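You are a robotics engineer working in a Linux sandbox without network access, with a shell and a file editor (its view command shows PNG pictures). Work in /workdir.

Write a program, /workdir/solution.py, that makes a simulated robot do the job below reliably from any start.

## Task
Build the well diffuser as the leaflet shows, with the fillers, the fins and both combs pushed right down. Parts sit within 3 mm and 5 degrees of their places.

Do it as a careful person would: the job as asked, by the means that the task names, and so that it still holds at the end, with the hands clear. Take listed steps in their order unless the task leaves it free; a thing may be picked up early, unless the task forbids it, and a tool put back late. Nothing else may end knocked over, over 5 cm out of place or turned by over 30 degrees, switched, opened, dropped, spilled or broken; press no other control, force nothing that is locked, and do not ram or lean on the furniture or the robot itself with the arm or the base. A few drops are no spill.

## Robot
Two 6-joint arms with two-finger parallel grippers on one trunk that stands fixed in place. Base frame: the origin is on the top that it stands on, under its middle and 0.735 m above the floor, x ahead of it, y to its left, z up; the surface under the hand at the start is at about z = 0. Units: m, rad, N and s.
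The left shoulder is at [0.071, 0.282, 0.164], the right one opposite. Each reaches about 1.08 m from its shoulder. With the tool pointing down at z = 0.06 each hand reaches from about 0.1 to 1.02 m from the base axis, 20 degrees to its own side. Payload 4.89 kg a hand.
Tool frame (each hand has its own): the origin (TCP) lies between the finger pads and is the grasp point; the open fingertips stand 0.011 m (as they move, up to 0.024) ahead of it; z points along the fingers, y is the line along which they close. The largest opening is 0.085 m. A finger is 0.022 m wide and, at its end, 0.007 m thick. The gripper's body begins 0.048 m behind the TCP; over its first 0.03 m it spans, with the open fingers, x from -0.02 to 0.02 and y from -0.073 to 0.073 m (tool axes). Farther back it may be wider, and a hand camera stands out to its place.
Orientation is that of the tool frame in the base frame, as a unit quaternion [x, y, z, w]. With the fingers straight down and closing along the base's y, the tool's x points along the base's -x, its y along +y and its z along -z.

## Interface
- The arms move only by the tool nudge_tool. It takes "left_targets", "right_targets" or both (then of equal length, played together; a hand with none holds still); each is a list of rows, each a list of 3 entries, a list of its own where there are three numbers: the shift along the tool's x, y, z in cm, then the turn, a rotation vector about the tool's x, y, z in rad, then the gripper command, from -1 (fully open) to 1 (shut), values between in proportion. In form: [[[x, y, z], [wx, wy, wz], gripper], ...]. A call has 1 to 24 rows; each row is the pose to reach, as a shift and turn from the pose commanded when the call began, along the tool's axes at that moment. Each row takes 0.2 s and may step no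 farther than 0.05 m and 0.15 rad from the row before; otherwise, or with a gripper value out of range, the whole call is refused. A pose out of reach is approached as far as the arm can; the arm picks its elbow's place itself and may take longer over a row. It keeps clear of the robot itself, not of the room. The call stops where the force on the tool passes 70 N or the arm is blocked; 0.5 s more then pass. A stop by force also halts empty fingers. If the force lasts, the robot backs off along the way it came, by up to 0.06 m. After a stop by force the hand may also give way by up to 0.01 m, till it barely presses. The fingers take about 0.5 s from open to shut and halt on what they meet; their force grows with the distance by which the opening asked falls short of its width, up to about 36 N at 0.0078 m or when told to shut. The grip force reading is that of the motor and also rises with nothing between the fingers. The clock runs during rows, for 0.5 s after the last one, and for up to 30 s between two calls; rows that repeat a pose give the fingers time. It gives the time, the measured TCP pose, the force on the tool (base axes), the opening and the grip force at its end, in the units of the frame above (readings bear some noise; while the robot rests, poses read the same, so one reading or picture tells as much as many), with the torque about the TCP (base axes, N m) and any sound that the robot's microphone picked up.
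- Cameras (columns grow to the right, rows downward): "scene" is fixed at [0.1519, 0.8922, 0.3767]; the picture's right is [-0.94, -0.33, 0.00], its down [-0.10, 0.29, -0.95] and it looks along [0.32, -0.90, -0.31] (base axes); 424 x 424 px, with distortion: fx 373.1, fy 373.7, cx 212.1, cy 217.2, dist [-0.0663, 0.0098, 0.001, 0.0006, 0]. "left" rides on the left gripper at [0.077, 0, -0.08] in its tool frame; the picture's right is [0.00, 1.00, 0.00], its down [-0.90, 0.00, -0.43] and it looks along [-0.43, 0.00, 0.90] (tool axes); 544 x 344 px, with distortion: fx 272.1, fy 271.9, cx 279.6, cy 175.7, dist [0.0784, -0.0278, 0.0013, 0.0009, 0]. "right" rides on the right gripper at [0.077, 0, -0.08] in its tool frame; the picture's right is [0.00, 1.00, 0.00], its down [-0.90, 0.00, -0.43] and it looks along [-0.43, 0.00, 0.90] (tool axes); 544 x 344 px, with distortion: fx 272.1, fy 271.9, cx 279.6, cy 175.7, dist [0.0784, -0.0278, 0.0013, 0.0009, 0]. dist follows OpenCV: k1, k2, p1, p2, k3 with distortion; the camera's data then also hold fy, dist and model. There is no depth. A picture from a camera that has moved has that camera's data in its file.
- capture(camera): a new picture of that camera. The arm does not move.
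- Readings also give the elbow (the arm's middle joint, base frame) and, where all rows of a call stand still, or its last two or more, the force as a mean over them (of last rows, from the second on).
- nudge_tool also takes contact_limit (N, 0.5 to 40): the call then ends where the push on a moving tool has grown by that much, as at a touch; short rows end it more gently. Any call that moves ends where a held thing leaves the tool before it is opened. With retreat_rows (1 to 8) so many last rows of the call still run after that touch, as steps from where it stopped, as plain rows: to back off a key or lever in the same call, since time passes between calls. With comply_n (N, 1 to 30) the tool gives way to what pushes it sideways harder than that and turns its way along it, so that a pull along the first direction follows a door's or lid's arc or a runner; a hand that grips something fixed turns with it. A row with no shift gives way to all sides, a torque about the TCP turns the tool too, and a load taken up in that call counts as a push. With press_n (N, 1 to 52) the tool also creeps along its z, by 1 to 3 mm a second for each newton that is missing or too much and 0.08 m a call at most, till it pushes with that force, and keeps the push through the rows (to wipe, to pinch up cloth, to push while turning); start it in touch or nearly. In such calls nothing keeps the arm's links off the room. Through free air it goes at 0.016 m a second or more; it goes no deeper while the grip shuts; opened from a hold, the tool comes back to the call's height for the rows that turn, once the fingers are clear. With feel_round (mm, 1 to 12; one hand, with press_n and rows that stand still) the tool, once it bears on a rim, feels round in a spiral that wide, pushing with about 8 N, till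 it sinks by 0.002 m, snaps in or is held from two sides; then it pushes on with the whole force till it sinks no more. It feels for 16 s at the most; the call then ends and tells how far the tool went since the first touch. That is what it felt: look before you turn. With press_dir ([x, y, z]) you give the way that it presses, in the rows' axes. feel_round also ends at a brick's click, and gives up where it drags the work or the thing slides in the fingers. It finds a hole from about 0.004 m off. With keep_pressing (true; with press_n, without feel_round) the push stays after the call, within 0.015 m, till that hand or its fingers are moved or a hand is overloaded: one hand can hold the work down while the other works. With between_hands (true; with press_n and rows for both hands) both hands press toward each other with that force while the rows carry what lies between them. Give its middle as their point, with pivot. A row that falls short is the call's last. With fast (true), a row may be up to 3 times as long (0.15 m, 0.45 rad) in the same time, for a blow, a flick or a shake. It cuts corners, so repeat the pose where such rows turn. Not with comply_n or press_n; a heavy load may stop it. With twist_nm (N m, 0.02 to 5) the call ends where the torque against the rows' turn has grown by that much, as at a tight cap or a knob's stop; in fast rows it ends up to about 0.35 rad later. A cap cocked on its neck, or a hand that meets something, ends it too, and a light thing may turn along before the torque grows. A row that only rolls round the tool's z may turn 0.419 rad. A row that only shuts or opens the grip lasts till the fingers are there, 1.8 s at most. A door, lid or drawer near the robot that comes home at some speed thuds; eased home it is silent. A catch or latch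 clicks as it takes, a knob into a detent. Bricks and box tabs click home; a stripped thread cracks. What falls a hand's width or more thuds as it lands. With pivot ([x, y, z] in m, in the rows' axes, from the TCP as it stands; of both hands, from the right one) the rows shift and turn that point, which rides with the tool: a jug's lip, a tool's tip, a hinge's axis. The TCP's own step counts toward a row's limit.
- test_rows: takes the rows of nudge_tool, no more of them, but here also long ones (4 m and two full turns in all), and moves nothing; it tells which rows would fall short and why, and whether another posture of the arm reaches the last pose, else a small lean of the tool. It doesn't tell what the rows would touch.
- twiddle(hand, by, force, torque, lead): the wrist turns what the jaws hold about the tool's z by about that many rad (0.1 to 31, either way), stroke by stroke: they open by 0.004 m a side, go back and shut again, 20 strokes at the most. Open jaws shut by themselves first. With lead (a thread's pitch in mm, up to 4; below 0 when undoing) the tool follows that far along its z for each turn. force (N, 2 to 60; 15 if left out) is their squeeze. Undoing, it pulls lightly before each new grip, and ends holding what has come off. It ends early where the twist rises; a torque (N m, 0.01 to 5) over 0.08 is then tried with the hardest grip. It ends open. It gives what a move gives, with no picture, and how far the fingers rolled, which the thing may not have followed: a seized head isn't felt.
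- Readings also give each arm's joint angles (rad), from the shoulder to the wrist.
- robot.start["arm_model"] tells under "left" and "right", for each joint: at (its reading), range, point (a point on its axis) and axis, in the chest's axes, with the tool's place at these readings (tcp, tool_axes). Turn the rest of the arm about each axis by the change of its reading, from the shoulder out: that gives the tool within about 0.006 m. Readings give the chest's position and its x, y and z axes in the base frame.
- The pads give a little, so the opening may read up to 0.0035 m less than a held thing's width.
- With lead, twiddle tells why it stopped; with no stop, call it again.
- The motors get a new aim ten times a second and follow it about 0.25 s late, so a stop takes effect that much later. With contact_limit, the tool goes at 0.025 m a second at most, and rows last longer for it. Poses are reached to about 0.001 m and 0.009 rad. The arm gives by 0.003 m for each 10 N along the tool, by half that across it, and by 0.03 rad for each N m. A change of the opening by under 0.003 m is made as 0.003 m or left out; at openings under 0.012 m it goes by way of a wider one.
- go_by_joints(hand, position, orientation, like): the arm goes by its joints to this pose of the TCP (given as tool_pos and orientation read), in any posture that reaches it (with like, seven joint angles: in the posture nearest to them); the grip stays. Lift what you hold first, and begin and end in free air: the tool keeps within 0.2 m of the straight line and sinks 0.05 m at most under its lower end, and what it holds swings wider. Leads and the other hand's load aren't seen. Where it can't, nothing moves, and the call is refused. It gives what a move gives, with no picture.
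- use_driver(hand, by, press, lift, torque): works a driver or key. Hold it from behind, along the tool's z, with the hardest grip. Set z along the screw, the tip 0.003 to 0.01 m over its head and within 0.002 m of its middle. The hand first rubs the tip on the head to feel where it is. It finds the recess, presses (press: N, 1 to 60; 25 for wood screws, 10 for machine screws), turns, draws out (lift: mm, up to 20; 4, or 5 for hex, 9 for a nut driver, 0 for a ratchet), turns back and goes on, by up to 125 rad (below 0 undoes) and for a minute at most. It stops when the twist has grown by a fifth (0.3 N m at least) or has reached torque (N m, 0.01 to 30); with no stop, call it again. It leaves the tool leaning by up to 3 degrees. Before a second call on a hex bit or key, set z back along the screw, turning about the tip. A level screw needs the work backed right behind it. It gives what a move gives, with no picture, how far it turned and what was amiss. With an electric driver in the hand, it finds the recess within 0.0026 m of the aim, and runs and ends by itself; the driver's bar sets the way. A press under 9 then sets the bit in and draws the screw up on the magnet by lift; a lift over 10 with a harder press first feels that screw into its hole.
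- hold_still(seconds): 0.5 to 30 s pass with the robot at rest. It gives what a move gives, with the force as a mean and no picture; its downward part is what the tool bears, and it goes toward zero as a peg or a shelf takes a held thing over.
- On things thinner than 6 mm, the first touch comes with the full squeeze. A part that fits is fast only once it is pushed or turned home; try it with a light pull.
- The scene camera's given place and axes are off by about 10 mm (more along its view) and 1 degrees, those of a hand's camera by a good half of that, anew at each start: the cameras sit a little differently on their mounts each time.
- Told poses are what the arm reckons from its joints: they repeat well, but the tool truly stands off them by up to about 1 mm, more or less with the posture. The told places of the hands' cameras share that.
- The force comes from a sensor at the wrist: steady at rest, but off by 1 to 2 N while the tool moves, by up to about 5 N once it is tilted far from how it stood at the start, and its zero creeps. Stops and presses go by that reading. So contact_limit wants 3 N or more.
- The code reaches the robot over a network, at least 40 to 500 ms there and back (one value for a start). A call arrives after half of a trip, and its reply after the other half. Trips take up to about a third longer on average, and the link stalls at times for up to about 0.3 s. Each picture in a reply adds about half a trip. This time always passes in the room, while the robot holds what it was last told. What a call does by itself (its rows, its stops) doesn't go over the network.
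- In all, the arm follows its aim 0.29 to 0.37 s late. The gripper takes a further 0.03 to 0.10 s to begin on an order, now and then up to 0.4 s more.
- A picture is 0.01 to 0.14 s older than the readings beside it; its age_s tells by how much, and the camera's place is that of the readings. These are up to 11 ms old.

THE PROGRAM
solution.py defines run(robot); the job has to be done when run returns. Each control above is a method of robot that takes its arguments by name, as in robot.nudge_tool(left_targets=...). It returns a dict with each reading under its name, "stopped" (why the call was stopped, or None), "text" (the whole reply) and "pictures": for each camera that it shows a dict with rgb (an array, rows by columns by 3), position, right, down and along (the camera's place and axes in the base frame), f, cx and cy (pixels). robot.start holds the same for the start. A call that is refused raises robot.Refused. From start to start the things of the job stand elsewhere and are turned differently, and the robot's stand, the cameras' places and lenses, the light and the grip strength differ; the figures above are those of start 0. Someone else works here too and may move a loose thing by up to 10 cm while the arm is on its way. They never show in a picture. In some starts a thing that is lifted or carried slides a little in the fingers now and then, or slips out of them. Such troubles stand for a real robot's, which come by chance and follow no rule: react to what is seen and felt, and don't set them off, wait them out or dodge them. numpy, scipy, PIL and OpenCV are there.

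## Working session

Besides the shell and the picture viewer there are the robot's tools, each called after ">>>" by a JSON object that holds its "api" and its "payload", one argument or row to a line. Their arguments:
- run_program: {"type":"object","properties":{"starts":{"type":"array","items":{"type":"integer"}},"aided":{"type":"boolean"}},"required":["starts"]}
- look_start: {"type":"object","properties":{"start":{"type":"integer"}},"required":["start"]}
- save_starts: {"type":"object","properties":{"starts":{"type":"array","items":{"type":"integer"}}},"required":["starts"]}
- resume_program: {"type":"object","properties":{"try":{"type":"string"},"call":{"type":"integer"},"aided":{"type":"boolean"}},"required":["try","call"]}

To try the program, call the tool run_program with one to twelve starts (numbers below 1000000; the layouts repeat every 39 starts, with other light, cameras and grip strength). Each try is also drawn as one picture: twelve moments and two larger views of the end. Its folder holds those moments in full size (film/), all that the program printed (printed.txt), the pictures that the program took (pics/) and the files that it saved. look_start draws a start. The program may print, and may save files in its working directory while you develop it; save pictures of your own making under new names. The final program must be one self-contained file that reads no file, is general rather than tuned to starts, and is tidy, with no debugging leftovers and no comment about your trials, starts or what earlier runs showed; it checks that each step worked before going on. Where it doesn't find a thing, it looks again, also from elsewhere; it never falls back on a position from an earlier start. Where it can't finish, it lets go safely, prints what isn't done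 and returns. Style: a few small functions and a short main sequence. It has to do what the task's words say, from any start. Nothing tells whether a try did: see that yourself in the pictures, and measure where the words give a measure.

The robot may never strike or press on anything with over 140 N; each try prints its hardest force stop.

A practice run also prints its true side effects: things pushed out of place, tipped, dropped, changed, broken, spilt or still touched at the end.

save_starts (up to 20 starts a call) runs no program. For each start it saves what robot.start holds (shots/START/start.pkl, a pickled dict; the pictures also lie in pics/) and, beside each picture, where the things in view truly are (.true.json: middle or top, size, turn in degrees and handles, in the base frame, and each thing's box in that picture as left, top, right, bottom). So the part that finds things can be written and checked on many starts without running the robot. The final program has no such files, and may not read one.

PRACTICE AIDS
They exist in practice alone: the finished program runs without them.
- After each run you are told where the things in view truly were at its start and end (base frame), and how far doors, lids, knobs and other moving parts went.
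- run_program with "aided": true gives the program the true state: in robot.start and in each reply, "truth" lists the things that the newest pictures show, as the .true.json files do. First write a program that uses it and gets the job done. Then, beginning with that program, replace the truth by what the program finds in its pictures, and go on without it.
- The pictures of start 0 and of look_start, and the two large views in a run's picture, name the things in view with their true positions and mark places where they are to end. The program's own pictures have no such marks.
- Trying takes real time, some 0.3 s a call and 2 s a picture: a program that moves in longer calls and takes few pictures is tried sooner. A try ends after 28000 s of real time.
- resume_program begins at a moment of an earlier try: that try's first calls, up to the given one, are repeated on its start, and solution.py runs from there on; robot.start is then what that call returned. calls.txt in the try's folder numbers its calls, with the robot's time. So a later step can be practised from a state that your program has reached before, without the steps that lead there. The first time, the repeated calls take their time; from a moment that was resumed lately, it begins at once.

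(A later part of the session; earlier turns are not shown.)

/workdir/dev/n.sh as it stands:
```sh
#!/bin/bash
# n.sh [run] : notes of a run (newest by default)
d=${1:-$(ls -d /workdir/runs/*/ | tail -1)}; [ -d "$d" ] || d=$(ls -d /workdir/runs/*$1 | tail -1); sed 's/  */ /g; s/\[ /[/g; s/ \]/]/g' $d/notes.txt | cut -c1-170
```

```bash
cd /workdir/dev; (OMP_NUM_THREADS=1 python3 t25.py > new.txt 2>&1 &) ; python3 - <<'E'
import glob,re
for f in sorted(glob.glob('/workdir/runs/03[3-9]*/notes.txt')):
    began=False; out=[]
    for l in open(f):
        if '==' in l: began=True; last=l.strip()
        if began and 'sighting' in l: out.append(last[:70]+' -> '+l.strip()[:70])
        m=re.match(r'\[\d+\] board \S+ outline \S+ \[(.*)\]',l)
        if m and max(abs(float(x)) for x in m.group(1).split())>15: out.append(l.strip())
    for o in out[:3]: print(f.split('/')[3],o)
E
```

```text
033_start15 [116] == middling filler right at [ 0.395 -0.155  0.018] grip 0 [ 0.   -> [127] sighting middling filler 0.729 1 [ 0.188 -0.352]
033_start15 [116] == middling filler right at [ 0.395 -0.155  0.018] grip 0 [ 0.   -> [127] sighting middling filler 0.606 0.921 [ 0.327 -0.145]
033_start20 [94] == middling filler right at [ 0.427 -0.122  0.018] grip 0 [-0.    -> [108] sighting middling filler 0.733 0.925 [ 0.428 -0.035]
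033_start20 [110] == middling filler right at [ 0.428 -0.035  0.018] grip 0 [-0.   -> [138] sighting middling filler 0.769 0.951 [ 0.145 -0.161]
033_start22 [423] board 0.25 outline 2 [ -15.3 -114.8] -2.37
033_start22 [425] board 0.617 outline 2 [  53.6 -115.8] -22.2
033_start22 [452] board 0.499 outline 3 [ 42.5 -18.1] -136
033_start26 [210] == high filler right at [ 0.259 -0.207  0.024] grip 0 [ 0.    -0 -> [223] sighting high filler 0.72 0.985 [ 0.165 -0.185]
033_start4 [175] == middling filler left at [ 0.012 -0.28   0.018] grip 0 [-0.03  -> [218] sighting middling filler 0.664 0.813 [ 0.012 -0.28 ]
033_start4 [263] == middling filler left at [ 0.012 -0.28   0.018] grip 0 [-0.03  -> [307] sighting middling filler 0.666 0.78 [ 0.013 -0.28 ]
034_start2 [186] == fin left at [0.181 0.273 0.045] grip 0 [-0.016  0.     0.041] -> [208] sighting fin 0.591 1 [0.22  0.363]
034_start2 [214] == fin left at [0.181 0.273 0.045] grip 0 [-0.046  0.     0.041] -> [228] sighting fin 0.584 1 [0.222 0.362]
034_start22 [477] == comb left at [ 0.214 -0.298  0.04 ] grip 0 [ 0.068 -0.     0. -> [494] sighting comb 0.518 1 [ 0.211 -0.317]
034_start22 [559] == comb left at [ 0.208 -0.335  0.04 ] grip 0 [-0.068  0.     0. -> [589] sighting comb 0.539 1 [ 0.209 -0.333]
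034_start22 [598] == comb left at [ 0.209 -0.333  0.04 ] grip 0 [ 0.    -0.     0. -> [625] sighting comb 0.544 1 [ 0.209 -0.333]
034_start4 [66] == low filler right at [ 0.097 -0.131  0.012] grip 0 [-0.     0.  -> [79] sighting low filler 0.73 0.93 [ 0.045 -0.156]
034_start4 [66] == low filler right at [ 0.097 -0.131  0.012] grip 0 [-0.     0.  -> [79] sighting low filler 0.641 0.862 [ 0.216 -0.243]
034_start8 [51] == low filler right at [ 0.134 -0.131  0.012] grip 0 [-0.     0.  -> [64] sighting low filler 0.693 0.963 [ 0.226 -0.113]
034_start8 [51] == low filler right at [ 0.134 -0.131  0.012] grip 0 [-0.     0.  -> [64] sighting low filler 0.555 1 [ 0.266 -0.216]
035_start21 [96] == middling filler right at [ 0.422 -0.158  0.018] grip 0 [ 0.    -> [108] sighting middling filler 0.786 0.911 [ 0.256 -0.271]
035_start21 [96] == middling filler right at [ 0.422 -0.158  0.018] grip 0 [ 0.    -> [108] sighting middling filler 0.771 0.888 [ 0.382 -0.215]
036_start36 [77] == low filler right at [ 0.16  -0.208  0.012] grip 0 [0.03  0.    -> [90] sighting low filler 0.771 0.88 [ 0.113 -0.239]
036_start37 [400] == fin left at [0.292 0.368 0.045] grip 0 [ 0.016 -0.     0.041] -> [415] sighting fin 0.733 1 [0.29  0.396]
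036_start9 [53] == low filler right at [ 0.147 -0.047  0.012] grip 0 [-0.     0.  -> [66] sighting low filler 0.731 1 [ 0.184 -0.195]
036_start9 [53] == low filler right at [ 0.147 -0.047  0.012] grip 0 [-0.     0.  -> [66] sighting low filler 0.689 0.762 [0.183 0.02 ]
039_start0 [78] == low filler right at [ 0.228 -0.257  0.012] grip 0 [0.03  0.    -> [92] sighting low filler 0.603 0.912 [ 0.158 -0.243]
```

```bash
cd /workdir/dev; ./n.sh 036_start37 | awk -F'[][]' '$2>=398 && $2<=440' | cut -c1-130; sleep 200; paste <(cut -c1-50 base.txt) <(cut -c28-70 new.txt) | awk '{print}' | awk '$0 ~ /off +([2-9]|[0-9][0-9]+)\.[0-9] tilt.*mine/ || 1' | cut -c1-100 | head -70
```

```text
[400] == fin left at [0.292 0.368 0.045] grip 0 [0.016 -0. 0.041] -1.22e-16
[415] sighting fin 0.733 1 [0.29 0.396]
[421] == fin left at [0.291 0.368 0.045] grip 0 [0.014 0. 0.041] 1.22e-16
[429] part fin 0.747 0.8 [0.1 0.1 2.6] [1.1 0.5] 1.55
[429] ends 0.829
[434] pinch True [0.238 -0.089 -0.403] [1.4 0.5 0.1]
[435] gripped 0.004
[440] board 0.842 outline 0 [0.083 -0.012] 0.307
[440] true in hand [-1.2 0.2 0.5] tilt 0
031_start0_123     low fi 8 score 1.21 off   1.3 t	 score 1.20 off   1.3 tilt 100 mine 100  fr
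031_start0_158     low fi 8 score 1.23 off   0.5 t	 score 1.23 off   0.5 tilt 100 mine 101  fr
031_start0_193     low fi 8 score 1.23 off   1.5 t	 score 1.22 off   1.5 tilt 100 mine 101  fr
031_start0_228     low fi 8 score 1.23 off   1.1 t	 score 1.23 off   1.1 tilt 100 mine 101  fr
031_start0_307     low fi 8 score 1.26 off   0.9 t	 score 1.26 off   0.9 tilt   0 mine   0  fr
031_start0_388     middli 8 score 1.16 off   0.8 t	 score 1.16 off   0.8 tilt   0 mine   0  fr
031_start0_465     middli 8 score 1.17 off   1.2 t	 score 1.17 off   1.2 tilt   0 mine   0  fr
031_start0_528     high f 8 score 1.17 off   1.0 t	 score 1.17 off   1.0 tilt   0 mine   0  fr
031_start0_620     fin    8 score 0.83 off   1.2 t	 score 0.83 off   1.2 tilt   0 mine   0  fr
031_start0_687     fin    8 score 1.03 off   0.8 t	 score 1.02 off   0.8 tilt  90 mine  90  fr
031_start0_87      low fi 8 score 1.21 off   0.9 t	 score 1.21 off   0.9 tilt 100 mine 100  fr
031_start7_189     high f 8 score 0.94 off   1.8 t	 score 0.84 off   1.8 tilt   0 mine   3  fr
032_start0_188     middli 8 score 1.21 off   1.4 t	 score 1.21 off   1.4 tilt   0 mine   0  fr
032_start0_291     high f 8 score 1.12 off   1.0 t	 score 1.13 off   1.0 tilt 130 mine 129  fr
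032_start0_316     high f 8 score 1.15 off   1.1 t	 score 1.15 off   1.1 tilt 130 mine 129  fr
032_start0_421     fin    8 score 0.64 off   1.1 t	 score 0.66 off   0.9 tilt  25 mine  28  fr
032_start0_88      low fi 8 score 1.21 off   0.7 t	 score 1.21 off   0.7 tilt  98 mine  98  fr
032_start3_246     high f 8 score 0.99 off   1.5 t	 score 0.85 off   1.5 tilt   0 mine   1  fr
032_start3_93      low fi 8 score 1.18 off   1.6 t	 score 1.10 off   1.6 tilt   0 mine   2  fr
032_start7_156     middli 8 score 1.12 off   0.9 t	 score 1.12 off   0.9 tilt   0 mine   0  fr
032_start7_194     middli 8 score 1.17 off   0.7 t	 score 1.17 off   0.7 tilt   0 mine   0  fr
032_start7_307     fin    8 score 1.09 off   1.3 t	 score 1.09 off   1.3 tilt 111 mine 112  fr
032_start9_198     middli 8 score 1.25 off   0.4 t	 score 1.25 off   0.4 tilt   0 mine   0  fr
032_start9_255     middli 8 score 1.16 off   0.3 t	 score 1.12 off   0.3 tilt 126 mine 125  fr
032_start9_289     middli 8 score 1.19 off   0.7 t	 score 1.10 off   0.7 tilt 126 mine  54  fr
032_start9_322     middli 8 score 1.23 off   0.5 t	 score 1.14 off   0.5 tilt 127 mine  54  fr
032_start9_355     middli 8 score 1.19 off   0.6 t	 score 1.10 off   0.6 tilt 127 mine  54  fr
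032_start9_388     middli 8 score 1.23 off   1.0 t	 score 1.13 off   1.0 tilt 127 mine  54  fr
032_start9_422     middli 8 score 1.22 off   0.5 t	 score 1.12 off   0.5 tilt 127 mine 126  fr
032_start9_457     middli 8 score 1.21 off   0.6 t	 score 1.11 off   0.6 tilt 127 mine  54  fr
035_start23_254    fin    8 score 0.90 off   0.7 t	 score 0.89 off   0.6 tilt   0 mine   0  fr
035_start23_606    comb   8 score 0.87 off   0.2 t	 score 0.83 off   0.2 tilt   0 mine   0  fr
035_start23_631    comb   8 score 0.86 off   0.4 t	 score 0.82 off   0.4 tilt   0 mine   0  fr
035_start23_656    comb   8 score 0.85 off   0.2 t	 score 0.81 off   0.2 tilt   0 mine   0  fr
036_start28_116    low fi 8 score 1.19 off   0.5 t	 score 1.19 off   0.6 tilt 180 mine 180  fr
036_start28_154    low fi 8 score 1.24 off   0.6 t	 score 1.24 off   0.6 tilt 180 mine 180  fr
036_start28_193    low fi 8 score 1.23 off   0.8 t	 score 1.23 off   0.8 tilt   0 mine   0  fr
036_start28_306    high f 8 score 1.13 off   0.4 t	 score 1.12 off   0.4 tilt   0 mine   0  fr
036_start28_347    high f 8 score 1.23 off   0.9 t	 score 1.23 off   0.9 tilt  90 mine  90  fr
036_start28_861    comb   8 score 0.93 off   1.1 t	 score 0.90 off   1.1 tilt   0 mine   0  fr
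036_start33_324    fin    8 score 0.84 off   0.4 t	 score 0.84 off   0.4 tilt   3 mine   3  fr
036_start33_632    comb   8 score 1.00 off   0.5 t	 score 0.97 off   0.5 tilt   0 mine   0  fr
039_start0_394     fin    8 score 1.11 off   1.0 t	 score 1.10 off   1.0 tilt  84 mine  83  fr
039_start0_495     fin    8 score 1.14 off   1.1 t	 score 1.14 off   1.1 tilt  83 mine  82  fr
039_start0_778     comb   8 score 0.70 off  27.1 t	 score 0.92 off   0.7 tilt  72 mine  71  fr
039_start10_1036   comb   7 score 0.53 off 140.5 t	 score 0.61 off  24.8 tilt   0 mine 112  fr
039_start10_1061   comb   8 score 0.85 off  11.1 t	 score 0.93 off   1.2 tilt   0 mine   0  fr
039_start10_1100   comb   8 score 0.92 off   0.6 t	 score 0.92 off   0.6 tilt   0 mine   0  fr
039_start10_282    fin    8 score 1.05 off   0.7 t	 score 0.93 off   0.7 tilt  80 mine  80  fr
039_start10_383    fin    8 score 1.09 off   1.3 t	 score 1.09 off   1.3 tilt  79 mine  78  fr
039_start10_638    fin    8 score 1.13 off   0.4 t	 score 1.12 off   0.4 tilt  90 mine  90  fr
039_start10_663    fin    8 score 1.15 off   0.6 t	
039_start10_811    comb   8 score 0.59 off 109.1 t	
039_start10_836    comb   8 score 0.71 off   6.0 t	
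039_start10_861    comb   8 score 0.89 off   0.7 t	
039_start10_955    comb   8 score 0.64 off 343.8 t	
039_start10_981    comb   8 score 0.32 off 342.6 t	
039_start10_99     low fi 8 score 1.14 off   1.3 t	
039_start10_999    comb   2 score 0.60 off 287.8 t	
039_start3_385     fin    8 score 1.02 off   0.8 t	
039_start6_210     fin    8 score 1.09 off   1.3 t	
```

```bash
cd /workdir; ls; ls dev dev/src 2>/dev/null | head -150; wc -l src/* dev/src/* 2>/dev/null
```

```text
__pycache__
dev
pics
runs
shots
solution.py
src
start0
dev:
base.txt
build.sh
cal1.py
col.py
col2.py
core.py
d.sh
e1.py
g.py
held.pkl
held.py
inject.py
lay.py
layouts.py
lib0.py
lib1.py
lm.py
m.png
m2.png
m_left.png
m_right.png
mont.py
mounts.pkl
n.sh
new.txt
pr.sh
replay.py
resume.py
s.sh
sb.pkl
sb.py
st.pkl
st.py
strays
strip.py
sub.py
t1.py
t10.py
t11.py
t12.py
t13.py
t14.py
t15.py
t2.py
t20.py
t21.py
t22.py
t23.py
t24.py
t25.py
t26.py
t27.py
t28.py
t29.py
t3.py
t30.py
t31.py
t32.py
t33.pkl
t33.py
t34.py
t35.py
t4.py
t5.py
t6.py
t7.py
t8.py
t9.py
trace.py
tv.pkl
tv.py
tv2.py
tv3.py
tv4.py
x1.py
x2.py
x3.py
x4.py
x5.py
   64 src/a_base.py
  239 src/b_vision.py
  273 src/c_things.py
  100 src/c_ustrays.py
  204 src/d_arm.py
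  287 src/e_bench.py
  371 src/f_job.py
 1538 total
```

```bash
cd /workdir; cat src/a_base.py src/b_vision.py
```

```text
from contextlib import suppress
from itertools import islice

import cv2
import numpy as np
from scipy import ndimage
from scipy.optimize import least_squares
from scipy.spatial.transform import Rotation

FULL_OPENING = 0.085
CAMERA_TILT = np.radians(25.5)


def pose(at=(0, 0, 0), turn=(0, 0, 0)):
    """A 4 x 4 pose from a place and a rotation vector."""
    T = np.eye(4)
    T[:3, :3] = Rotation.from_rotvec(turn).as_matrix()
    T[:3, 3] = at
    return T


def flat(x, y, z, yaw):
    return pose((x, y, z), (0, 0, yaw))


def shift(x=0.0, y=0.0, z=0.0):
    return pose((x, y, z))


def inv(T):
    return np.linalg.inv(T)


def apply(T, points):
    return np.asarray(points) @ T[:3, :3].T + T[:3, 3]


def turn_of(T):
    return Rotation.from_matrix(T[:3, :3]).as_rotvec()


def yaw_of(T):
    """Heading of a pose, read from its y axis so that it ignores pitch."""
    return np.arctan2(-T[0, 1], T[1, 1])


def wrap(angle):
    return (angle + np.pi) % (2 * np.pi) - np.pi


def hand_down(at, yaw=0.0, pitch=0.0, roll=0.0):
    """The tool pointing down; at yaw 0 it closes along y with its camera on the -x side."""
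    T = pose(at)
    T[:3, :3] = Rotation.from_euler("ZYX", [yaw, np.pi + pitch, -roll]).as_matrix()
    return T


def between(A, B, s):
    T = A @ pose(turn=s * turn_of(inv(A) @ B))
    T[:3, 3] = (1 - s) * A[:3, 3] + s * B[:3, 3]
    return T


CAMERA_MOUNT = pose((0.077, 0, -0.08), (0, -CAMERA_TILT, 0)) @ pose(turn=(0, 0, np.pi / 2))


# ---------------------------------------------------------------- shapes

CORNERS = np.array([[x, y, z] for x in (-0.5, 0.5) for y in (-0.5, 0.5) for z in (-0.5, 0.5)])


class Box:
    """A block of some size whose middle has some pose."""

    def __init__(self, size, place):
        self.size, self.place = np.array(size, float), place

    def moved(self, T):
        return Box(self.size, T @ self.place)

    def corners(self):
        return apply(self.place, CORNERS * self.size)

    @property
    def height(self):
        return self.corners()[:, 2].max()

    def hides(self, eye, points):
        """Which of the points it covers from the eye."""
        back = inv(self.place)
        eye = apply(back, eye)
        rays = apply(back, points) - eye + 1e-12
        ends = (-self.size / 2 - eye) / rays, (self.size / 2 - eye) / rays
        enter, leave = np.minimum(*ends).max(1), np.maximum(*ends).min(1)
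        return (enter < leave) & (enter < 1) & (leave > 0)

    def distance(self, points):
        outside = np.abs(apply(inv(self.place), points)) - self.size / 2
        return np.linalg.norm(np.maximum(outside, 0), axis=-1)

    def edges(self, eye):
        """Its edges that face the eye."""
        eye = apply(inv(self.place), eye)
        found = []
        for axis in range(3):
            for side in CORNERS[CORNERS[:, axis] < 0] * 2:
                if any(side[k] * eye[k] > self.size[k] / 2 for k in range(3) if k != axis):
                    start = side * self.size / 2
                    found.append(edge(*apply(self.place, [start, start + np.eye(3)[axis] * self.size])))
        return np.vstack(found)


def apart(box, A, B):
    """How far a box's corners lie apart between two poses."""
    return np.linalg.norm(apply(A, CORNERS * box.size) - apply(B, CORNERS * box.size), axis=1).max()


def edge(start, end, brighter=(0, 0, 0), spacing=0.004):
    """Samples of a straight edge: rows of point, direction and, if known, its brighter side."""
    start, end = np.array(start), np.array(end)
    length = np.linalg.norm(end - start)
    n = max(int(length / spacing), 2)
    inset = min(0.002 / length, 0.4)
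    points = start + np.linspace(inset, 1 - inset, n)[:, None] * (end - start)
    return np.hstack([points, np.tile((end - start) / length, (n, 1)), np.tile(brighter, (n, 1))])


def finger_boxes(opening):
    boxes = []
    for side in (-1, 1):
        boxes.append(Box((0.024, 0.016, 0.075), shift(0, side * (opening / 2 + 0.0075), -0.0125)))
        boxes.append(Box((0.036, 0.024, 0.07), shift(0, side * (opening / 2 + 0.014), -0.047)))
        boxes.append(Box((0.04, 0.04, 0.05), shift(0, side * 0.045, -0.06)))
    return boxes


# ---------------------------------------------------------------- pictures

class View:
    """A picture from a hand's camera, in linear light and balanced on the bench top."""

    def __init__(self, picture, mount, opening):
        told = np.eye(4)
        told[:3] = np.column_stack([picture[key] for key in ("right", "down", "along", "position")])
        self.tool = told @ inv(CAMERA_MOUNT)
        self.mount = mount
        self.lens = np.array([[picture["f"], 0, picture["cx"]], [0, picture["fy"], picture["cy"]], [0, 0, 1]])
        self.distortion = np.array(picture["dist"], float)
        self.fingers = [box.moved(self.tool) for box in finger_boxes(opening)]
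        light = (picture["rgb"].astype(np.float32) / 255) ** GAMMA + 1e-3
        red, green, blue = cv2.split(np.log(cv2.blur(light, (3, 3))))
        tint = np.dstack([red - green, blue - green, green])
        self.white = bench_tint(tint)
        self.warm, self.cool, self.bright = cv2.split(tint - self.white)
        self.light = cv2.GaussianBlur(light / np.exp(self.white[2] + (*self.white[:1], 0, self.white[1])), (0, 0), 0.6)
        self.light = self.light.astype(np.float32)

    @property
    def camera(self):
        return self.tool @ self.mount

    @property
    def eye(self):
        return self.camera[:3, 3]

    def project(self, points):
        seen = apply(inv(self.camera), points)
        x, y = np.moveaxis(seen[..., :2] / np.maximum(seen[..., 2:], 1e-3), -1, 0)
        k1, k2, p1, p2, k3 = self.distortion
        r = np.minimum(x * x + y * y, 2.0)
        gain = 1 + r * (k1 + r * (k2 + r * k3))
        gain = gain + 2 * p1 * np.clip(y, -2, 2) + 2 * p2 * np.clip(x, -2, 2)
        bent = np.stack([x * gain + p2 * r, y * gain + p1 * r], -1)
        return np.clip(bent * np.diag(self.lens)[:2] + self.lens[:2, 2], -1e4, 1e4)

    def ground(self, pixel, height):
        """Where a pixel's ray meets a level plane."""
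        x, y = cv2.undistortPoints(np.array([[pixel]], float), self.lens, self.distortion)[0, 0]
        ray = self.camera[:3, :3] @ (x, y, 1)
        return self.eye + ray * (height - self.eye[2]) / min(ray[2], -1e-3)

    def inside(self, pixels, margin=2):
        return np.all((pixels > margin) & (pixels < np.array(self.warm.shape[::-1]) - 1 - margin), -1)

    def covered(self, boxes):
        """Mask of the pixels that these boxes take up."""
        mask = np.zeros(self.warm.shape, np.uint8)
        for box in boxes:
            points = apply(box.place, LATTICE * box.size)
            points = points[apply(inv(self.camera), points)[:, 2] > 0.01]
            if len(points) > 2:
                cv2.fillConvexPoly(mask, cv2.convexHull(self.project(points).round().astype(np.int32)), 1)
        return mask > 0

    def wood(self, kind):
        """Mask of the pixels that have the colour of a kind of wood."""
        warm, cool, bright = self.warm, self.cool, self.bright
        rules = {
            "beech": lambda: (warm > 0.3) & (warm < 0.62) & (cool < -0.7 * warm) & (cool > -1.5 * warm) & (bright > -1.5),
            "yellow": lambda: (warm > 0.55) & (warm < 1.15) & (cool < -1.1) & (bright > -3),
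            "red": lambda: (warm > 1.1) & (cool > -0.75 * warm),
            "walnut": lambda: (warm > 0.45) & (warm < 1.15) & (cool < -0.15) & (cool > -1.1 * warm) & (bright < -1.5),
            "ply": lambda: (warm > 0.1) & (warm < 0.55) & (cool < -0.18) & (cool < -1.25 * warm),
            "ply top": lambda: (warm > 0.1) & (warm < 0.36) & (cool < -0.16) & (bright > -1.1),
            "any": lambda: (warm > 0.1) & (cool < -0.16),
        }
        return rules[kind]()


LATTICE = np.stack(np.meshgrid(*[np.linspace(-0.5, 0.5, 5)] * 3), -1).reshape(-1, 3)
GAMMA = 2.2


def bench_tint(tint):
    """The commonest pale, nearly grey colour of a picture."""
    pale = tint[(np.abs(tint[..., 0]) < 0.3) & (np.abs(tint[..., 1] + 0.15) < 0.35) & (tint[..., 2] > -2.2)]
    return np.median(pale, 0) if len(pale) else np.zeros(3, np.float32)


def sample(image, pixels, outside=0.0):
    pixels = pixels.astype(np.float32)
    return cv2.remap(image, pixels[..., 0], pixels[..., 1], cv2.INTER_LINEAR, borderValue=(outside,) * 4)


def locate(view, evidence, boxes, near, reach, yaws, cell, rim=0.008):
    """Slide and turn the outline of upright boxes over a mask; gives the best match and its pose."""
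    corners = [box.corners() for box in boxes]
    top = max(c[:, 2].max() for c in corners)
    eye = view.eye - (*near[:2], 0)
    outlines = []
    for yaw in yaws:
        turned = apply(flat(0, 0, 0, yaw), np.array(corners))
        outlines.append(eye[:2] + (turned - eye)[..., :2] * (top - eye[2]) / (turned[..., 2:] - eye[2]))
    half, slack = int((np.abs(outlines).max() + rim) / cell) + 2, int(reach / cell)
    ticks = np.arange(-half - slack, half + slack + 1) * cell
    grid = np.dstack([*np.meshgrid(near[0] + ticks, near[1] + ticks), np.full((len(ticks),) * 2, top)])
    chart = sample(evidence, view.project(grid), 0.5)
    disc = cv2.getStructuringElement(cv2.MORPH_ELLIPSE, (2 * round(rim / cell) + 1,) * 2)
    best = -1.0, None
    for yaw, outline in zip(yaws, outlines):
        body = np.zeros((2 * half + 1,) * 2, np.uint8)
        for points in outline:
            cv2.fillConvexPoly(body, cv2.convexHull(((points / cell + half) * 16).astype(np.int32)), 1, shift=4)
        ring = cv2.dilate(body, disc) - body
        stencil = (body / body.sum() - 0.8 * ring / ring.sum()).astype(np.float32)
        _, score, _, (column, row) = cv2.minMaxLoc(cv2.matchTemplate(chart, stencil, cv2.TM_CCORR))
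        if score > best[0]:
            best = score, flat(near[0] + (column - slack) * cell, near[1] + (row - slack) * cell, 0, yaw)
    return best


def match_edges(view, samples, place, others, reach):
    """For each visible edge sample, the edge found across it in the picture."""
    points = apply(place, samples[:, :3])
    pixels = view.project(points)
    visible = view.inside(pixels, 3)
    for box in [*view.fingers, *others]:
        visible &= ~box.hides(view.eye, points)
    samples, points, pixels = samples[visible], points[visible], pixels[visible]
    if len(samples) == 0:
        return np.zeros((0, 3)), np.zeros((0, 2)), np.zeros((0, 2)), 0
    along, brighter = (view.project(points + 1e-3 * samples[:, k:k + 3] @ place[:3, :3].T) - pixels for k in (3, 6))
    along /= np.linalg.norm(along, axis=1, keepdims=True) + 1e-9
    across = along[:, ::-1] * (1, -1)
    sign = np.sign(np.sum(across * brighter, 1).round(6))[:, None]
    steps = np.arange(-reach - 1, reach + 1.1, 0.5)
    line = pixels[:, None] + steps[:, None] * across[:, None]
    profile = np.mean([sample(view.light, line + k * along[:, None]) for k in (-1, 0, 1)], 0)
    slope = (profile[:, 2:] - profile[:, :-2])
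    level = profile.mean(1, keepdims=True)
    strength = np.linalg.norm(slope / (level + 0.3 * level.mean(2, keepdims=True)), axis=2)
    contrast = np.linalg.norm(slope / (profile[:, 2:] + profile[:, :-2] + 0.02), axis=2)
    contrast *= slope[..., 1] * sign >= 0
    peaks = (strength[:, 1:-1] >= strength[:, :-2]) & (strength[:, 1:-1] > strength[:, 2:])
    merit = peaks * contrast[:, 1:-1] * np.exp(-0.5 * (steps[2:-2] / reach) ** 2)
    rows, k = np.arange(len(samples)), merit.argmax(1)
    before, at, after = (strength[rows, k + j] for j in range(3))
    offset = steps[k + 2] + 0.25 * (before - after) / np.minimum(before - 2 * at + after, -1e-9)
    found = pixels + offset[:, None] * across
    good = (merit[rows, k] > 0.04) & view.inside(found)
    return samples[good, :3], found[good], across[good], len(samples)


def align(views, edges, others, unpack, spread, reaches):
    """Adjust some parameters until a thing's edges lie on those in the pictures.

    unpack turns the parameters into the thing's pose, spread is how far each may plausibly go.
    Gives the pose, the share of edge samples that fit, and how well each parameter is fixed."""
    spread = np.array(spread)
    x = np.zeros(len(spread))

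    def misfit(x):
        place = unpack(x * spread)
        return np.concatenate([np.sum((view.project(apply(place, points)) - found) * across, 1)
                               for view, (points, found, across, _) in zip(views, matches)] + [0.3 * x])

    for reach in reaches:
        place = unpack(x * spread)
        matches = [match_edges(view, edges(apply(inv(place), view.eye)), place, others(place), reach) for view in views]
        fit = least_squares(misfit, x, loss="cauchy", f_scale=max(reach / 5, 0.4), diff_step=None, max_nfev=15)
        x = fit.x
    share = np.sum(np.abs(fit.fun[:-len(x)]) < 0.8) / max(sum(match[3] for match in matches), 20)
    return unpack(x * spread), share, spread * np.sqrt(np.diag(np.linalg.pinv(fit.jac.T @ fit.jac)))
```

```bash
cd /workdir; cat src/c_things.py src/c_ustrays.py
```

```text
# ---------------------------------------------------------------- the board

BOARD = Box((0.276, 0.152, 0.018), shift(z=0.009))
BOARD_TOP = 0.018
PITCH = 0.034
GROOVE_WIDTH, GROOVE_LENGTH, GROOVE_FLOOR = 0.0048, 0.131, 0.008
GROOVES = (np.arange(8) - 3.5) * PITCH
HALF_TURN = np.radians(np.arange(0, 180, 4.0))


def groove_edges(x):
    found = []
    for side in (-1, 1):
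        wall, end = x + side * GROOVE_WIDTH / 2, side * GROOVE_LENGTH / 2
        found.append(edge((wall, -0.062, BOARD_TOP), (wall, 0.062, BOARD_TOP), (side, 0, 0), 0.008))
        found.append(edge((x - 0.002, end, BOARD_TOP), (x + 0.002, end, BOARD_TOP), (0, side, 0), 0.0013))
    return np.vstack(found)


def assembly_model(fitted):
    """The edges of the board with some parts in it as seen from an eye, and what may hide them when it lies at a pose."""
    plates = [part for part in fitted if part.thin]
    grooves = [groove_edges(x) for x in GROOVES if not any(abs(part.place[0, 3] - x) < 0.001 for part in plates)]
    cores = [Box(part.size - 0.0005, part.place) for part in fitted] + dowels(np.eye(4))

    def edges(eye):
        found = [BOARD.edges(eye), *grooves]
        for part in plates:
            samples = part.edges(eye)
            found.append(samples[~part.in_notch(apply(inv(part.place), samples[:, :3]))])
        found = np.vstack(found)
        return found[found[:, 2] > BOARD_TOP - 1e-6]

    return edges, lambda place: [box.moved(place) for box in cores]


def dowels(board):
    return [Box((0.009, 0.009, 0.013), board @ shift(well * PITCH, y, 0.0255))
            for well in (-3, -1, 0, 1, 3) for y in (-0.03, 0.03)]


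def blobs(view, mask, height, least):
    """Middle and radius, on a level plane, of the patches of a mask that are big enough."""
    labels, _ = ndimage.label(mask)
    for k, window in enumerate(ndimage.find_objects(labels)):
        if np.sum(labels[window] == k + 1) > 30:
            rows, columns = window
            ends = np.array([view.ground((c, r), height) for c in (columns.start, columns.stop) for r in (rows.start, rows.stop)])
            radius = np.linalg.norm(ends - ends.mean(0), axis=1).max()
            if least < radius < 0.5:
                yield ends.mean(0), radius


def evidence(view, kind, hidden=()):
    return np.where(view.covered([*view.fingers, *hidden]), 0.5, view.wood(kind)).astype(np.float32)


def calibrate(views, board, fitted):
    """Where the camera really sits on the hand, and the board, from several views of the board."""
    mount = views[-1].mount

    def unpack(x):
        for view in views:
            view.mount = mount @ pose(x[3:6], x[6:])
        return board @ flat(x[0], x[1], 0, x[2])

    spread = [0.02, 0.02, 0.05] + [0.005, 0.005, 0.03] + [0.005] * 3
    return align(views, *assembly_model(fitted), unpack, spread, (10, 7, 4, 2, 2))


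def fit_board(view, guess, fitted, hidden, spread, reaches):
    """The best fit of the board's edges from a guess, or from a little beside it; gives the share that fits and the pose."""
    edges, cores = assembly_model(fitted)
    fits = []
    for x, y in ((0, 0), (-0.004, 0), (0.004, 0), (0, -0.003), (0, 0.003)):
        place, share, _ = align([view], edges, lambda place: [*cores(place), *hidden],
                                lambda change: guess @ shift(x, y) @ pose(change[:3], change[3:]), spread, reaches)
        fits.append((share, place))
        if share > 0.78:
            break
    return max(fits, key=lambda fit: fit[0])


# ---------------------------------------------------------------- the parts

KINDS = {  # size (long side first, then the gripped one), wood, height of the middle as laid out
    "low filler": ((0.1, 0.029, 0.024), "yellow", 0.012),
    "middling filler": ((0.1, 0.029, 0.036), "red", 0.018),
    "high filler": ((0.1, 0.029, 0.048), "walnut", 0.024),
    "fin": ((0.13, 0.004, 0.074), "ply", 0.045),
    "comb": ((0.266, 0.006, 0.064), "walnut", 0.040),
}
ROWS = {"fin": (8, 0.028, (0.08, 0.23, 0.026)), "comb": (2, 0.036, (0.16, 0.064, 0.026))}  # count, spacing, stand


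class Part(Box):
    def __init__(self, kind, place):
        super().__init__(KINDS[kind][0], place)
        self.kind, self.wood, self.thin = kind, KINDS[kind][1], kind in ROWS

    def moved(self, T):
        return Part(self.kind, T @ self.place)

    def showing(self):
        """The box and the colour that tell it from above; fins stand so close that only their tops do."""
        if self.kind == "fin":
            return Box((*self.size[:2], 0), self.place @ shift(z=self.size[2] / 2)), "ply top"
        return self, self.wood

    def in_notch(self, points):
        """Which of some points, given in its own frame, lie where the wood is cut away."""
        x, z = points[..., 0], points[..., 2]
        if self.kind == "fin":
            return (np.abs(np.abs(x) - 0.054) < 0.0045) & (z > 0.005)
        if self.kind == "comb":
            return (np.abs(x % PITCH - PITCH / 2) < 0.0035) & (z < 0)
        return np.zeros(x.shape, bool)

    def cuts(self):
        """Points in its notches or holes, in its own frame."""
        if self.kind == "fin":
            return np.array([(x, 0, z) for x in (-0.054, 0.054) for z in (0.012, 0.022, 0.032)])
        if self.kind == "comb":
            return np.array([(x, 0, z) for x in GROOVES for z in (-0.008, -0.02)])
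        return np.array([(x, 0, -self.size[2] / 2) for x in (-0.03, 0.03)])

    def outline(self, eye):
        """Samples of all its outer edges, in its own frame."""
        samples = Box(self.size, np.eye(4)).edges(eye)
        return samples[~self.in_notch(samples[:, :3])]

    def own_edges(self, eye):
        """The edges that show well, in its own frame: of a thin part those along its top and, from the side, its uprights."""
        if not self.thin:
            return self.outline(eye)
        x, y, z = self.size / 2
        runs = [(-0.048, 0.048), (-x, -0.0594), (0.0594, x)] if self.kind == "fin" else [(-x, x)]
        sides = [edge((a, s * y, z), (b, s * y, z), spacing=0.003) for a, b in runs for s in (-1, 1)]
        return np.vstack(sides + [self.uprights(eye)] * int(abs(eye[1]) > 0.025))

    def uprights(self, eye):
        """The ends of a thin part and the walls of its notches."""
        x, y, z = self.size / 2
        face = np.sign(eye[1]) * y
        if self.kind == "fin":
            walls = [(notch + wall, face, 0.008, 0.031) for notch in (-0.054, 0.054) for wall in (-0.0034, 0.0034)]
        else:
            walls = [(slot + wall, face, -0.026, -0.002) for slot in GROOVES for wall in (-0.0024, 0.0024)]
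        ends = [(s * x, -face if s * eye[0] > x else face, -z, z) for s in (-1, 1)]
        return np.vstack([edge((at, aside, low), (at, aside, high), spacing=0.003) for at, aside, low, high in walls + ends])


def fit_pose(views, edges, place, spread, others, reaches):
    """Refine a pose on some pictures; spread gives the freedom along and about its own axes."""
    return align(views, edges, lambda _: others, lambda x: place @ pose(x[:3], x[3:]), spread, reaches)


LEVEL = (0.01, 0.01, 1e-6, 1e-6, 1e-6, 0.1)


def standing(kind, count):
    """One filler, or a row of fins or combs, as laid out about the origin."""
    spacing = ROWS[kind][1] if kind in ROWS else 0
    return [Part(kind, shift(0, (k - (count - 1) / 2) * spacing, KINDS[kind][2])) for k in range(count)]


def locate_parts(view, parts, near, reach, yaws, hidden):
    """Match a group of standing parts, given about the origin, to a picture near some place."""
    mask, boxes = evidence(view, parts[0].showing()[1], hidden), [part.showing()[0] for part in parts]
    score, place = locate(view, mask, boxes, near, reach, yaws, 0.002)
    yaws = yaw_of(place) + np.radians(np.arange(-4, 4.1, 1))
    return locate(view, mask, boxes, place[:2, 3], 0.006, yaws, 0.001)


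def sightings(view, kind, count, hidden):
    """Scored guesses at where a kind of part stands in a picture."""
    parts = standing(kind, count)
    mask = view.wood(parts[0].wood) & ~view.covered([*view.fingers, *hidden])
    mask = ndimage.binary_closing(ndimage.binary_opening(mask, iterations=2 - parts[0].thin), iterations=3)
    length = parts[0].size[0]
    for near, radius in blobs(view, mask, KINDS[kind][2], 0.25 * length):
        yield locate_parts(view, parts, near, max(radius - 0.4 * length, 0.03) + 0.03 * parts[0].thin, HALF_TURN, hidden)


def locate_one(view, part, hidden):
    """Match one standing part to a picture, close to where it is thought to be."""
    alone = part.moved(inv(flat(*part.place[:2, 3], 0, yaw_of(part.place))))
    box, wood = alone.showing()
    yaws = yaw_of(part.place) + np.radians(np.arange(-6, 6.1, 0.5 if part.thin else 2))
    reach, rim = {"fin": (0.012, 0.005), "comb": (0.016, 0.005)}.get(part.kind, (0.025, 0.008))
    score, place = locate(view, evidence(view, wood, hidden), [box], part.place[:2, 3], reach, yaws, 0.0008, rim)
    return score, place @ alone.place


def best_shift(view, part, samples, alongs, ups=(0,), pitches=(0,), stiffness=2):
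    """Of many shifts and turns of a part in its own plane, the one that puts these edges where the picture has some."""
    light = np.log(view.light + 0.04)
    light[view.covered(view.fingers)] = np.nan
    pixels = view.project(apply(part.place, samples[:, :3]))
    along = view.project(apply(part.place, samples[:, :3] + 1e-3 * samples[:, 3:6])) - pixels
    across = 1.2 * along[:, ::-1] * (1, -1) / np.linalg.norm(along, axis=1, keepdims=True)
    moves = np.array([(x, 0, z) for x in alongs for z in ups])
    best = -np.inf, part.place
    for pitch in pitches:
        turned = pose(turn=(0, pitch, 0))
        pixels = view.project(apply(part.place, apply(turned, samples[:, :3]) + moves[:, None]))
        step = np.nan_to_num(sample(light, pixels + across, np.nan) - sample(light, pixels - across, np.nan))
        contrast = 1 - 1 / (1 + np.linalg.norm(step, axis=2) / 0.4)
        scores = contrast.mean(1) - np.abs(moves) @ (stiffness, 0, 5) - 0.3 * abs(pitch)
        if scores.max() > best[0]:
            best = scores.max(), part.place @ shift(*moves[scores.argmax()]) @ turned
    return best[1]


def ends_fit(view, part, place, others):
    """Whether a picture from the side shows a thin part's ends and notches where a pose has them."""
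    share = fit_pose([view], part.uprights, place, [1e-6] * 6, others, (2,))[1]
    note("  ends", share)  #D
    return share > 0.47


def fit_standing(above, beside, part, hidden, others):
    """The pose of a loose part from close by, or None if it is not about where it was."""
    score, place = locate_one(above, part, hidden)
    if part.thin:
        place = place @ shift(-(inv(part.place) @ place)[0, 3])
        samples = part.uprights(apply(inv(place), beside.eye))
        samples = samples[~np.any([box.hides(beside.eye, apply(place, samples[:, :3])) for box in others], 0)]
        place = best_shift(beside, Part(part.kind, place), samples, np.arange(-0.03, 0.03, 0.0004), stiffness=1)
    views, reaches = ([above, beside], (3, 2, 2)) if part.thin else ([above], (6, 4, 2, 2))
    place, share, loose = fit_pose(views, part.own_edges, place, LEVEL, others, reaches)
    note("part", part.kind, score, share, loose[[0, 1, 5]] * 1e3, (inv(part.place) @ place)[:2, 3] * 1e3, yaw_of(inv(part.place) @ place) * 1e3)  #D
    good = share > 0.55 and loose[0] < 0.002 and (ends_fit(beside, part, place, others) if part.thin else score > 0.5)
    return place if good else None


def seated(above, beside, part, others):
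    """Whether two pictures show a thin part level in its place; a fin may lean in its groove."""
    score, top = locate_one(above, part, [])
    foot = shift(z=-part.size[2] / 2)
    leaning = part.place @ foot @ pose(turn=(-(inv(part.place) @ top)[1, 3] / part.size[2], 0, 0)) @ inv(foot)
    place, share, _ = fit_pose([above, beside], part.own_edges, leaning, (0.005, 0.002, 0.003, 0.03, 0.03, 0.01), others, (3, 2, 2))
    ends = apply(inv(part.place) @ place, [(s * part.size[0] / 2, 0, 0) for s in (-1, 1)])
    note("  seated", ends.mean(0)[0] * 1e3, ends[:, 2] * 1e3, part.kind, score, share)  #D
    if np.abs(ends[:, 2]).max() > 0.03 * part.size[0]:
        return False
    if part.kind == "comb":  # the fins hide its slots, but also fix it lengthwise
        return score > 0.45 and share > 0.55
    return abs(ends[:, 0].mean()) < 0.003 and ends_fit(beside, part, place, others)


def fit_held(view, held):
    """The pose in the hand of a filler that may have slid."""
    part = held.moved(view.tool)
    place = best_shift(view, part, part.outline(apply(inv(part.place), view.eye)), np.arange(-0.008, 0.008, 0.0006),
                       np.arange(-0.009, 0.003, 0.0006), np.arange(-0.15, 0.151, 0.01))
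    place, share, _ = fit_pose([view], part.outline, place, (0.002, 0.0002, 0.002, 1e-6, 0.02, 1e-6), [], (2, 2, 2))
    note("held", share, "change", (inv(part.place) @ place)[:3, 3] * 1e3, turn_of(inv(part.place) @ place)[1] * 1e3)  #D
    return Part(held.kind, inv(view.tool) @ place)


def home(kind, x=0.0, y=0.0):
    """A part's pose in the board's frame."""
    foot = GROOVE_FLOOR if kind == "fin" else BOARD_TOP
    return flat(x, y, foot + KINDS[kind][0][2] / 2, 0 if kind == "comb" else np.pi / 2)


LEAFLET = [(kind, home(kind, side * well * PITCH)) for kind, well in (("low filler", 3), ("middling filler", 1)) for side in (-1, 1)]
LEAFLET += [("high filler", home("high filler"))]
LEAFLET += [("fin", home("fin", x)) for x in GROOVES]
LEAFLET += [("comb", home("comb", y=side * 0.054)) for side in (-1, 1)]


# ---------------------------------------------------------------- a part that has fallen

UPSIDE_DOWN = pose(turn=(np.pi, 0, 0))


def unexplained(view, wood, known):
    """Per pixel, how much its colour speaks for or against a stray part of this wood."""
    own = view.wood(wood)
    gain = np.where(own, 1, -1).astype(np.float32)
    for box in known:
        area = ndimage.binary_dilation(view.covered([box]), iterations=2)
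        gain[area] = np.clip(gain[area], -0.3, 0.1 if own[area].sum() > 0.45 * area.sum() else 0.4)
    gain[view.covered(view.fingers)] = 0
    return cv2.GaussianBlur(gain, (0, 0), 1.5)


def cover(views, gains, size, turns, spots):
    """For many poses of a block, how well its faces cover the unexplained wood in all pictures."""
    steps = [(np.arange(n) + 0.5) / n - 0.5 for n in np.ceil(size / np.maximum(size / 8, 0.01)).astype(int)]
    total = 0
    for axis in range(3):
        face = np.stack(np.meshgrid(*steps[:axis], [0.5], *steps[axis + 1:]), -1).reshape(-1, 3) * size @ turns.transpose(0, 2, 1)
        for view, gain in zip(views, gains):
            facing = np.sum(turns[:, :, axis] * (view.eye - spots), 1) / np.linalg.norm(view.eye - spots, axis=1) ** 3 * view.eye[2] ** 2
            points = spots[:, None] + np.sign(facing)[:, None, None] * face
            total += sample(gain, view.project(points)).mean(1) * np.abs(facing) * size.min() / size[axis]
    return total / len(views)


def best_cover(views, gains, size, near, reach, chance):
    """Breed poses of a block about some spot towards the one that covers best."""
    n = 3000
    rolls = np.where(chance.random(n) < 0.6, chance.integers(2, size=n) * np.pi / 2, chance.uniform(0, np.pi, n))
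    turns = Rotation.from_euler("ZX", np.column_stack([chance.uniform(0, np.pi, n), rolls])).as_matrix()
    spots = chance.uniform((-reach, -reach, -0.1), (reach, reach, 0.1), (n, 3)) + (*near[:2], 0)
    levers = np.array([0.03, 0.4 * size[0], 0.4 * size[0]])
    for stride in np.geomspace(0.02, 0.0015, 20):
        spots[:, 2] = np.maximum(spots[:, 2], np.abs(turns[:, 2]) @ size / 2)
        scores = cover(views, gains, size, turns, spots) - 0.3 * np.linalg.norm(spots[:, :2] - near[:2], axis=1) - spots[:, 2]
        parents = np.repeat(np.argsort(-scores)[:40], 12)
        noise = stride * chance.normal(size=(2, len(parents), 3)) * chance.random((2, len(parents), 3))
        noise[:, 0] = 0
        spots = spots[parents] + np.einsum("nij,nj->ni", turns[parents], noise[0] * (size[0] / 0.08, 1, 1))
        turns = turns[parents] @ Rotation.from_rotvec(noise[1] / levers).as_matrix()
    return pose(spots[0], Rotation.from_matrix(turns[0]).as_rotvec())


def cut_contrast(views, part, hidden):
    """How clearly a part's notches or holes show where they should; a middling value if no picture can tell."""
    points = part.cuts()
    contrasts = []
    for view in views:
        eye = apply(inv(part.place), view.eye)
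        if (abs(eye[1]) if part.thin else -eye[2]) > 0.5 * np.linalg.norm(eye):
            light = np.log(view.light + 0.002)
            light[view.covered([*view.fingers, *hidden])] = np.nan
            left, cut, right = sample(light, view.project(apply(part.place, [points + (x, 0, 0) for x in (-0.008, 0, 0.008)])), np.nan)
            contrasts += [*np.minimum(np.linalg.norm(cut - left, axis=1), np.linalg.norm(cut - right, axis=1))]
    contrasts = np.array(contrasts)[np.isfinite(contrasts)]
    return np.median(contrasts) if len(contrasts) else 0.4


def right_way_up(views, part, hidden=()):
    ways = [part, Part(part.kind, part.place @ UPSIDE_DOWN)]
    note("  cuts", [round(float(cut_contrast(views, way, hidden)), 2) for way in ways])  #D
    return max(ways, key=lambda way: cut_contrast(views, way, hidden))


def laid_flat(part):
    """A part that lies about flat on the bench top, set quite flat."""
    axis = np.abs(part.place[2, :3]).argmax()
    if np.abs(part.corners()[:, 2] - part.size[axis] / 2).max() > part.size[axis] / 2 + 0.004:
        return part
    up = part.place[:3, axis] * np.sign(part.place[2, axis])
    place = pose(turn=np.cross(up, (0, 0, 1))) @ part.place
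    place[:3, 3] = *part.place[:2, 3], part.size[axis] / 2
    return Part(part.kind, place)


def locate_stray(views, kind, known, near, likely):
    """A part in any pose near a spot or at some likely ones, and how sure that is."""
    def fit(guess):
        place, share, _ = fit_pose(views, part.outline, guess, [0.005] * 3 + [0.1] * 3, cores, (6, 4, 2, 2))
        covering = cover(views, gains, part.size, place[None, :3, :3], place[None, :3, 3])[0]
        clash = sum(np.mean(box.distance(apply(place, LATTICE * part.size * 0.8)) == 0) for box in rigid)
        note("  stray?", share, covering, clash, place[:3, 3], place[2, :3])  #D
        return share + 0.5 * min(covering, 0.6) - 2 * clash, place

    part, chance = Part(kind, np.eye(4)), np.random.default_rng(len(views))
    gains = [unexplained(view, part.wood, known) for view in views]
    cores = [Box(box.size - 0.003, box.place) for box in known]
    rigid = [box for box in known if isinstance(box, Part) and {box.kind, kind} != {"fin", "comb"}]  # those two interlock
    guesses = [place for place in likely if np.linalg.norm(place[:2, 3] - near[:2]) < 0.2]
    guesses += [best_cover(views, gains, part.size, near, reach, chance) for reach in (0.06, 0.1, 0.15, 0.25)]
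    best = max(map(fit, guesses), key=lambda found: found[0])
    changes = [shift(x) for x in (-0.02, -0.01, 0.01, 0.02)] if part.thin else [pose(turn=(k * np.pi / 4, 0, 0)) for k in (1, 2, 3)]
    best = max(best, *(fit(best[1] @ change) for change in changes), key=lambda found: found[0])
    return right_way_up(views, laid_flat(Part(kind, best[1]))), best[0]
```

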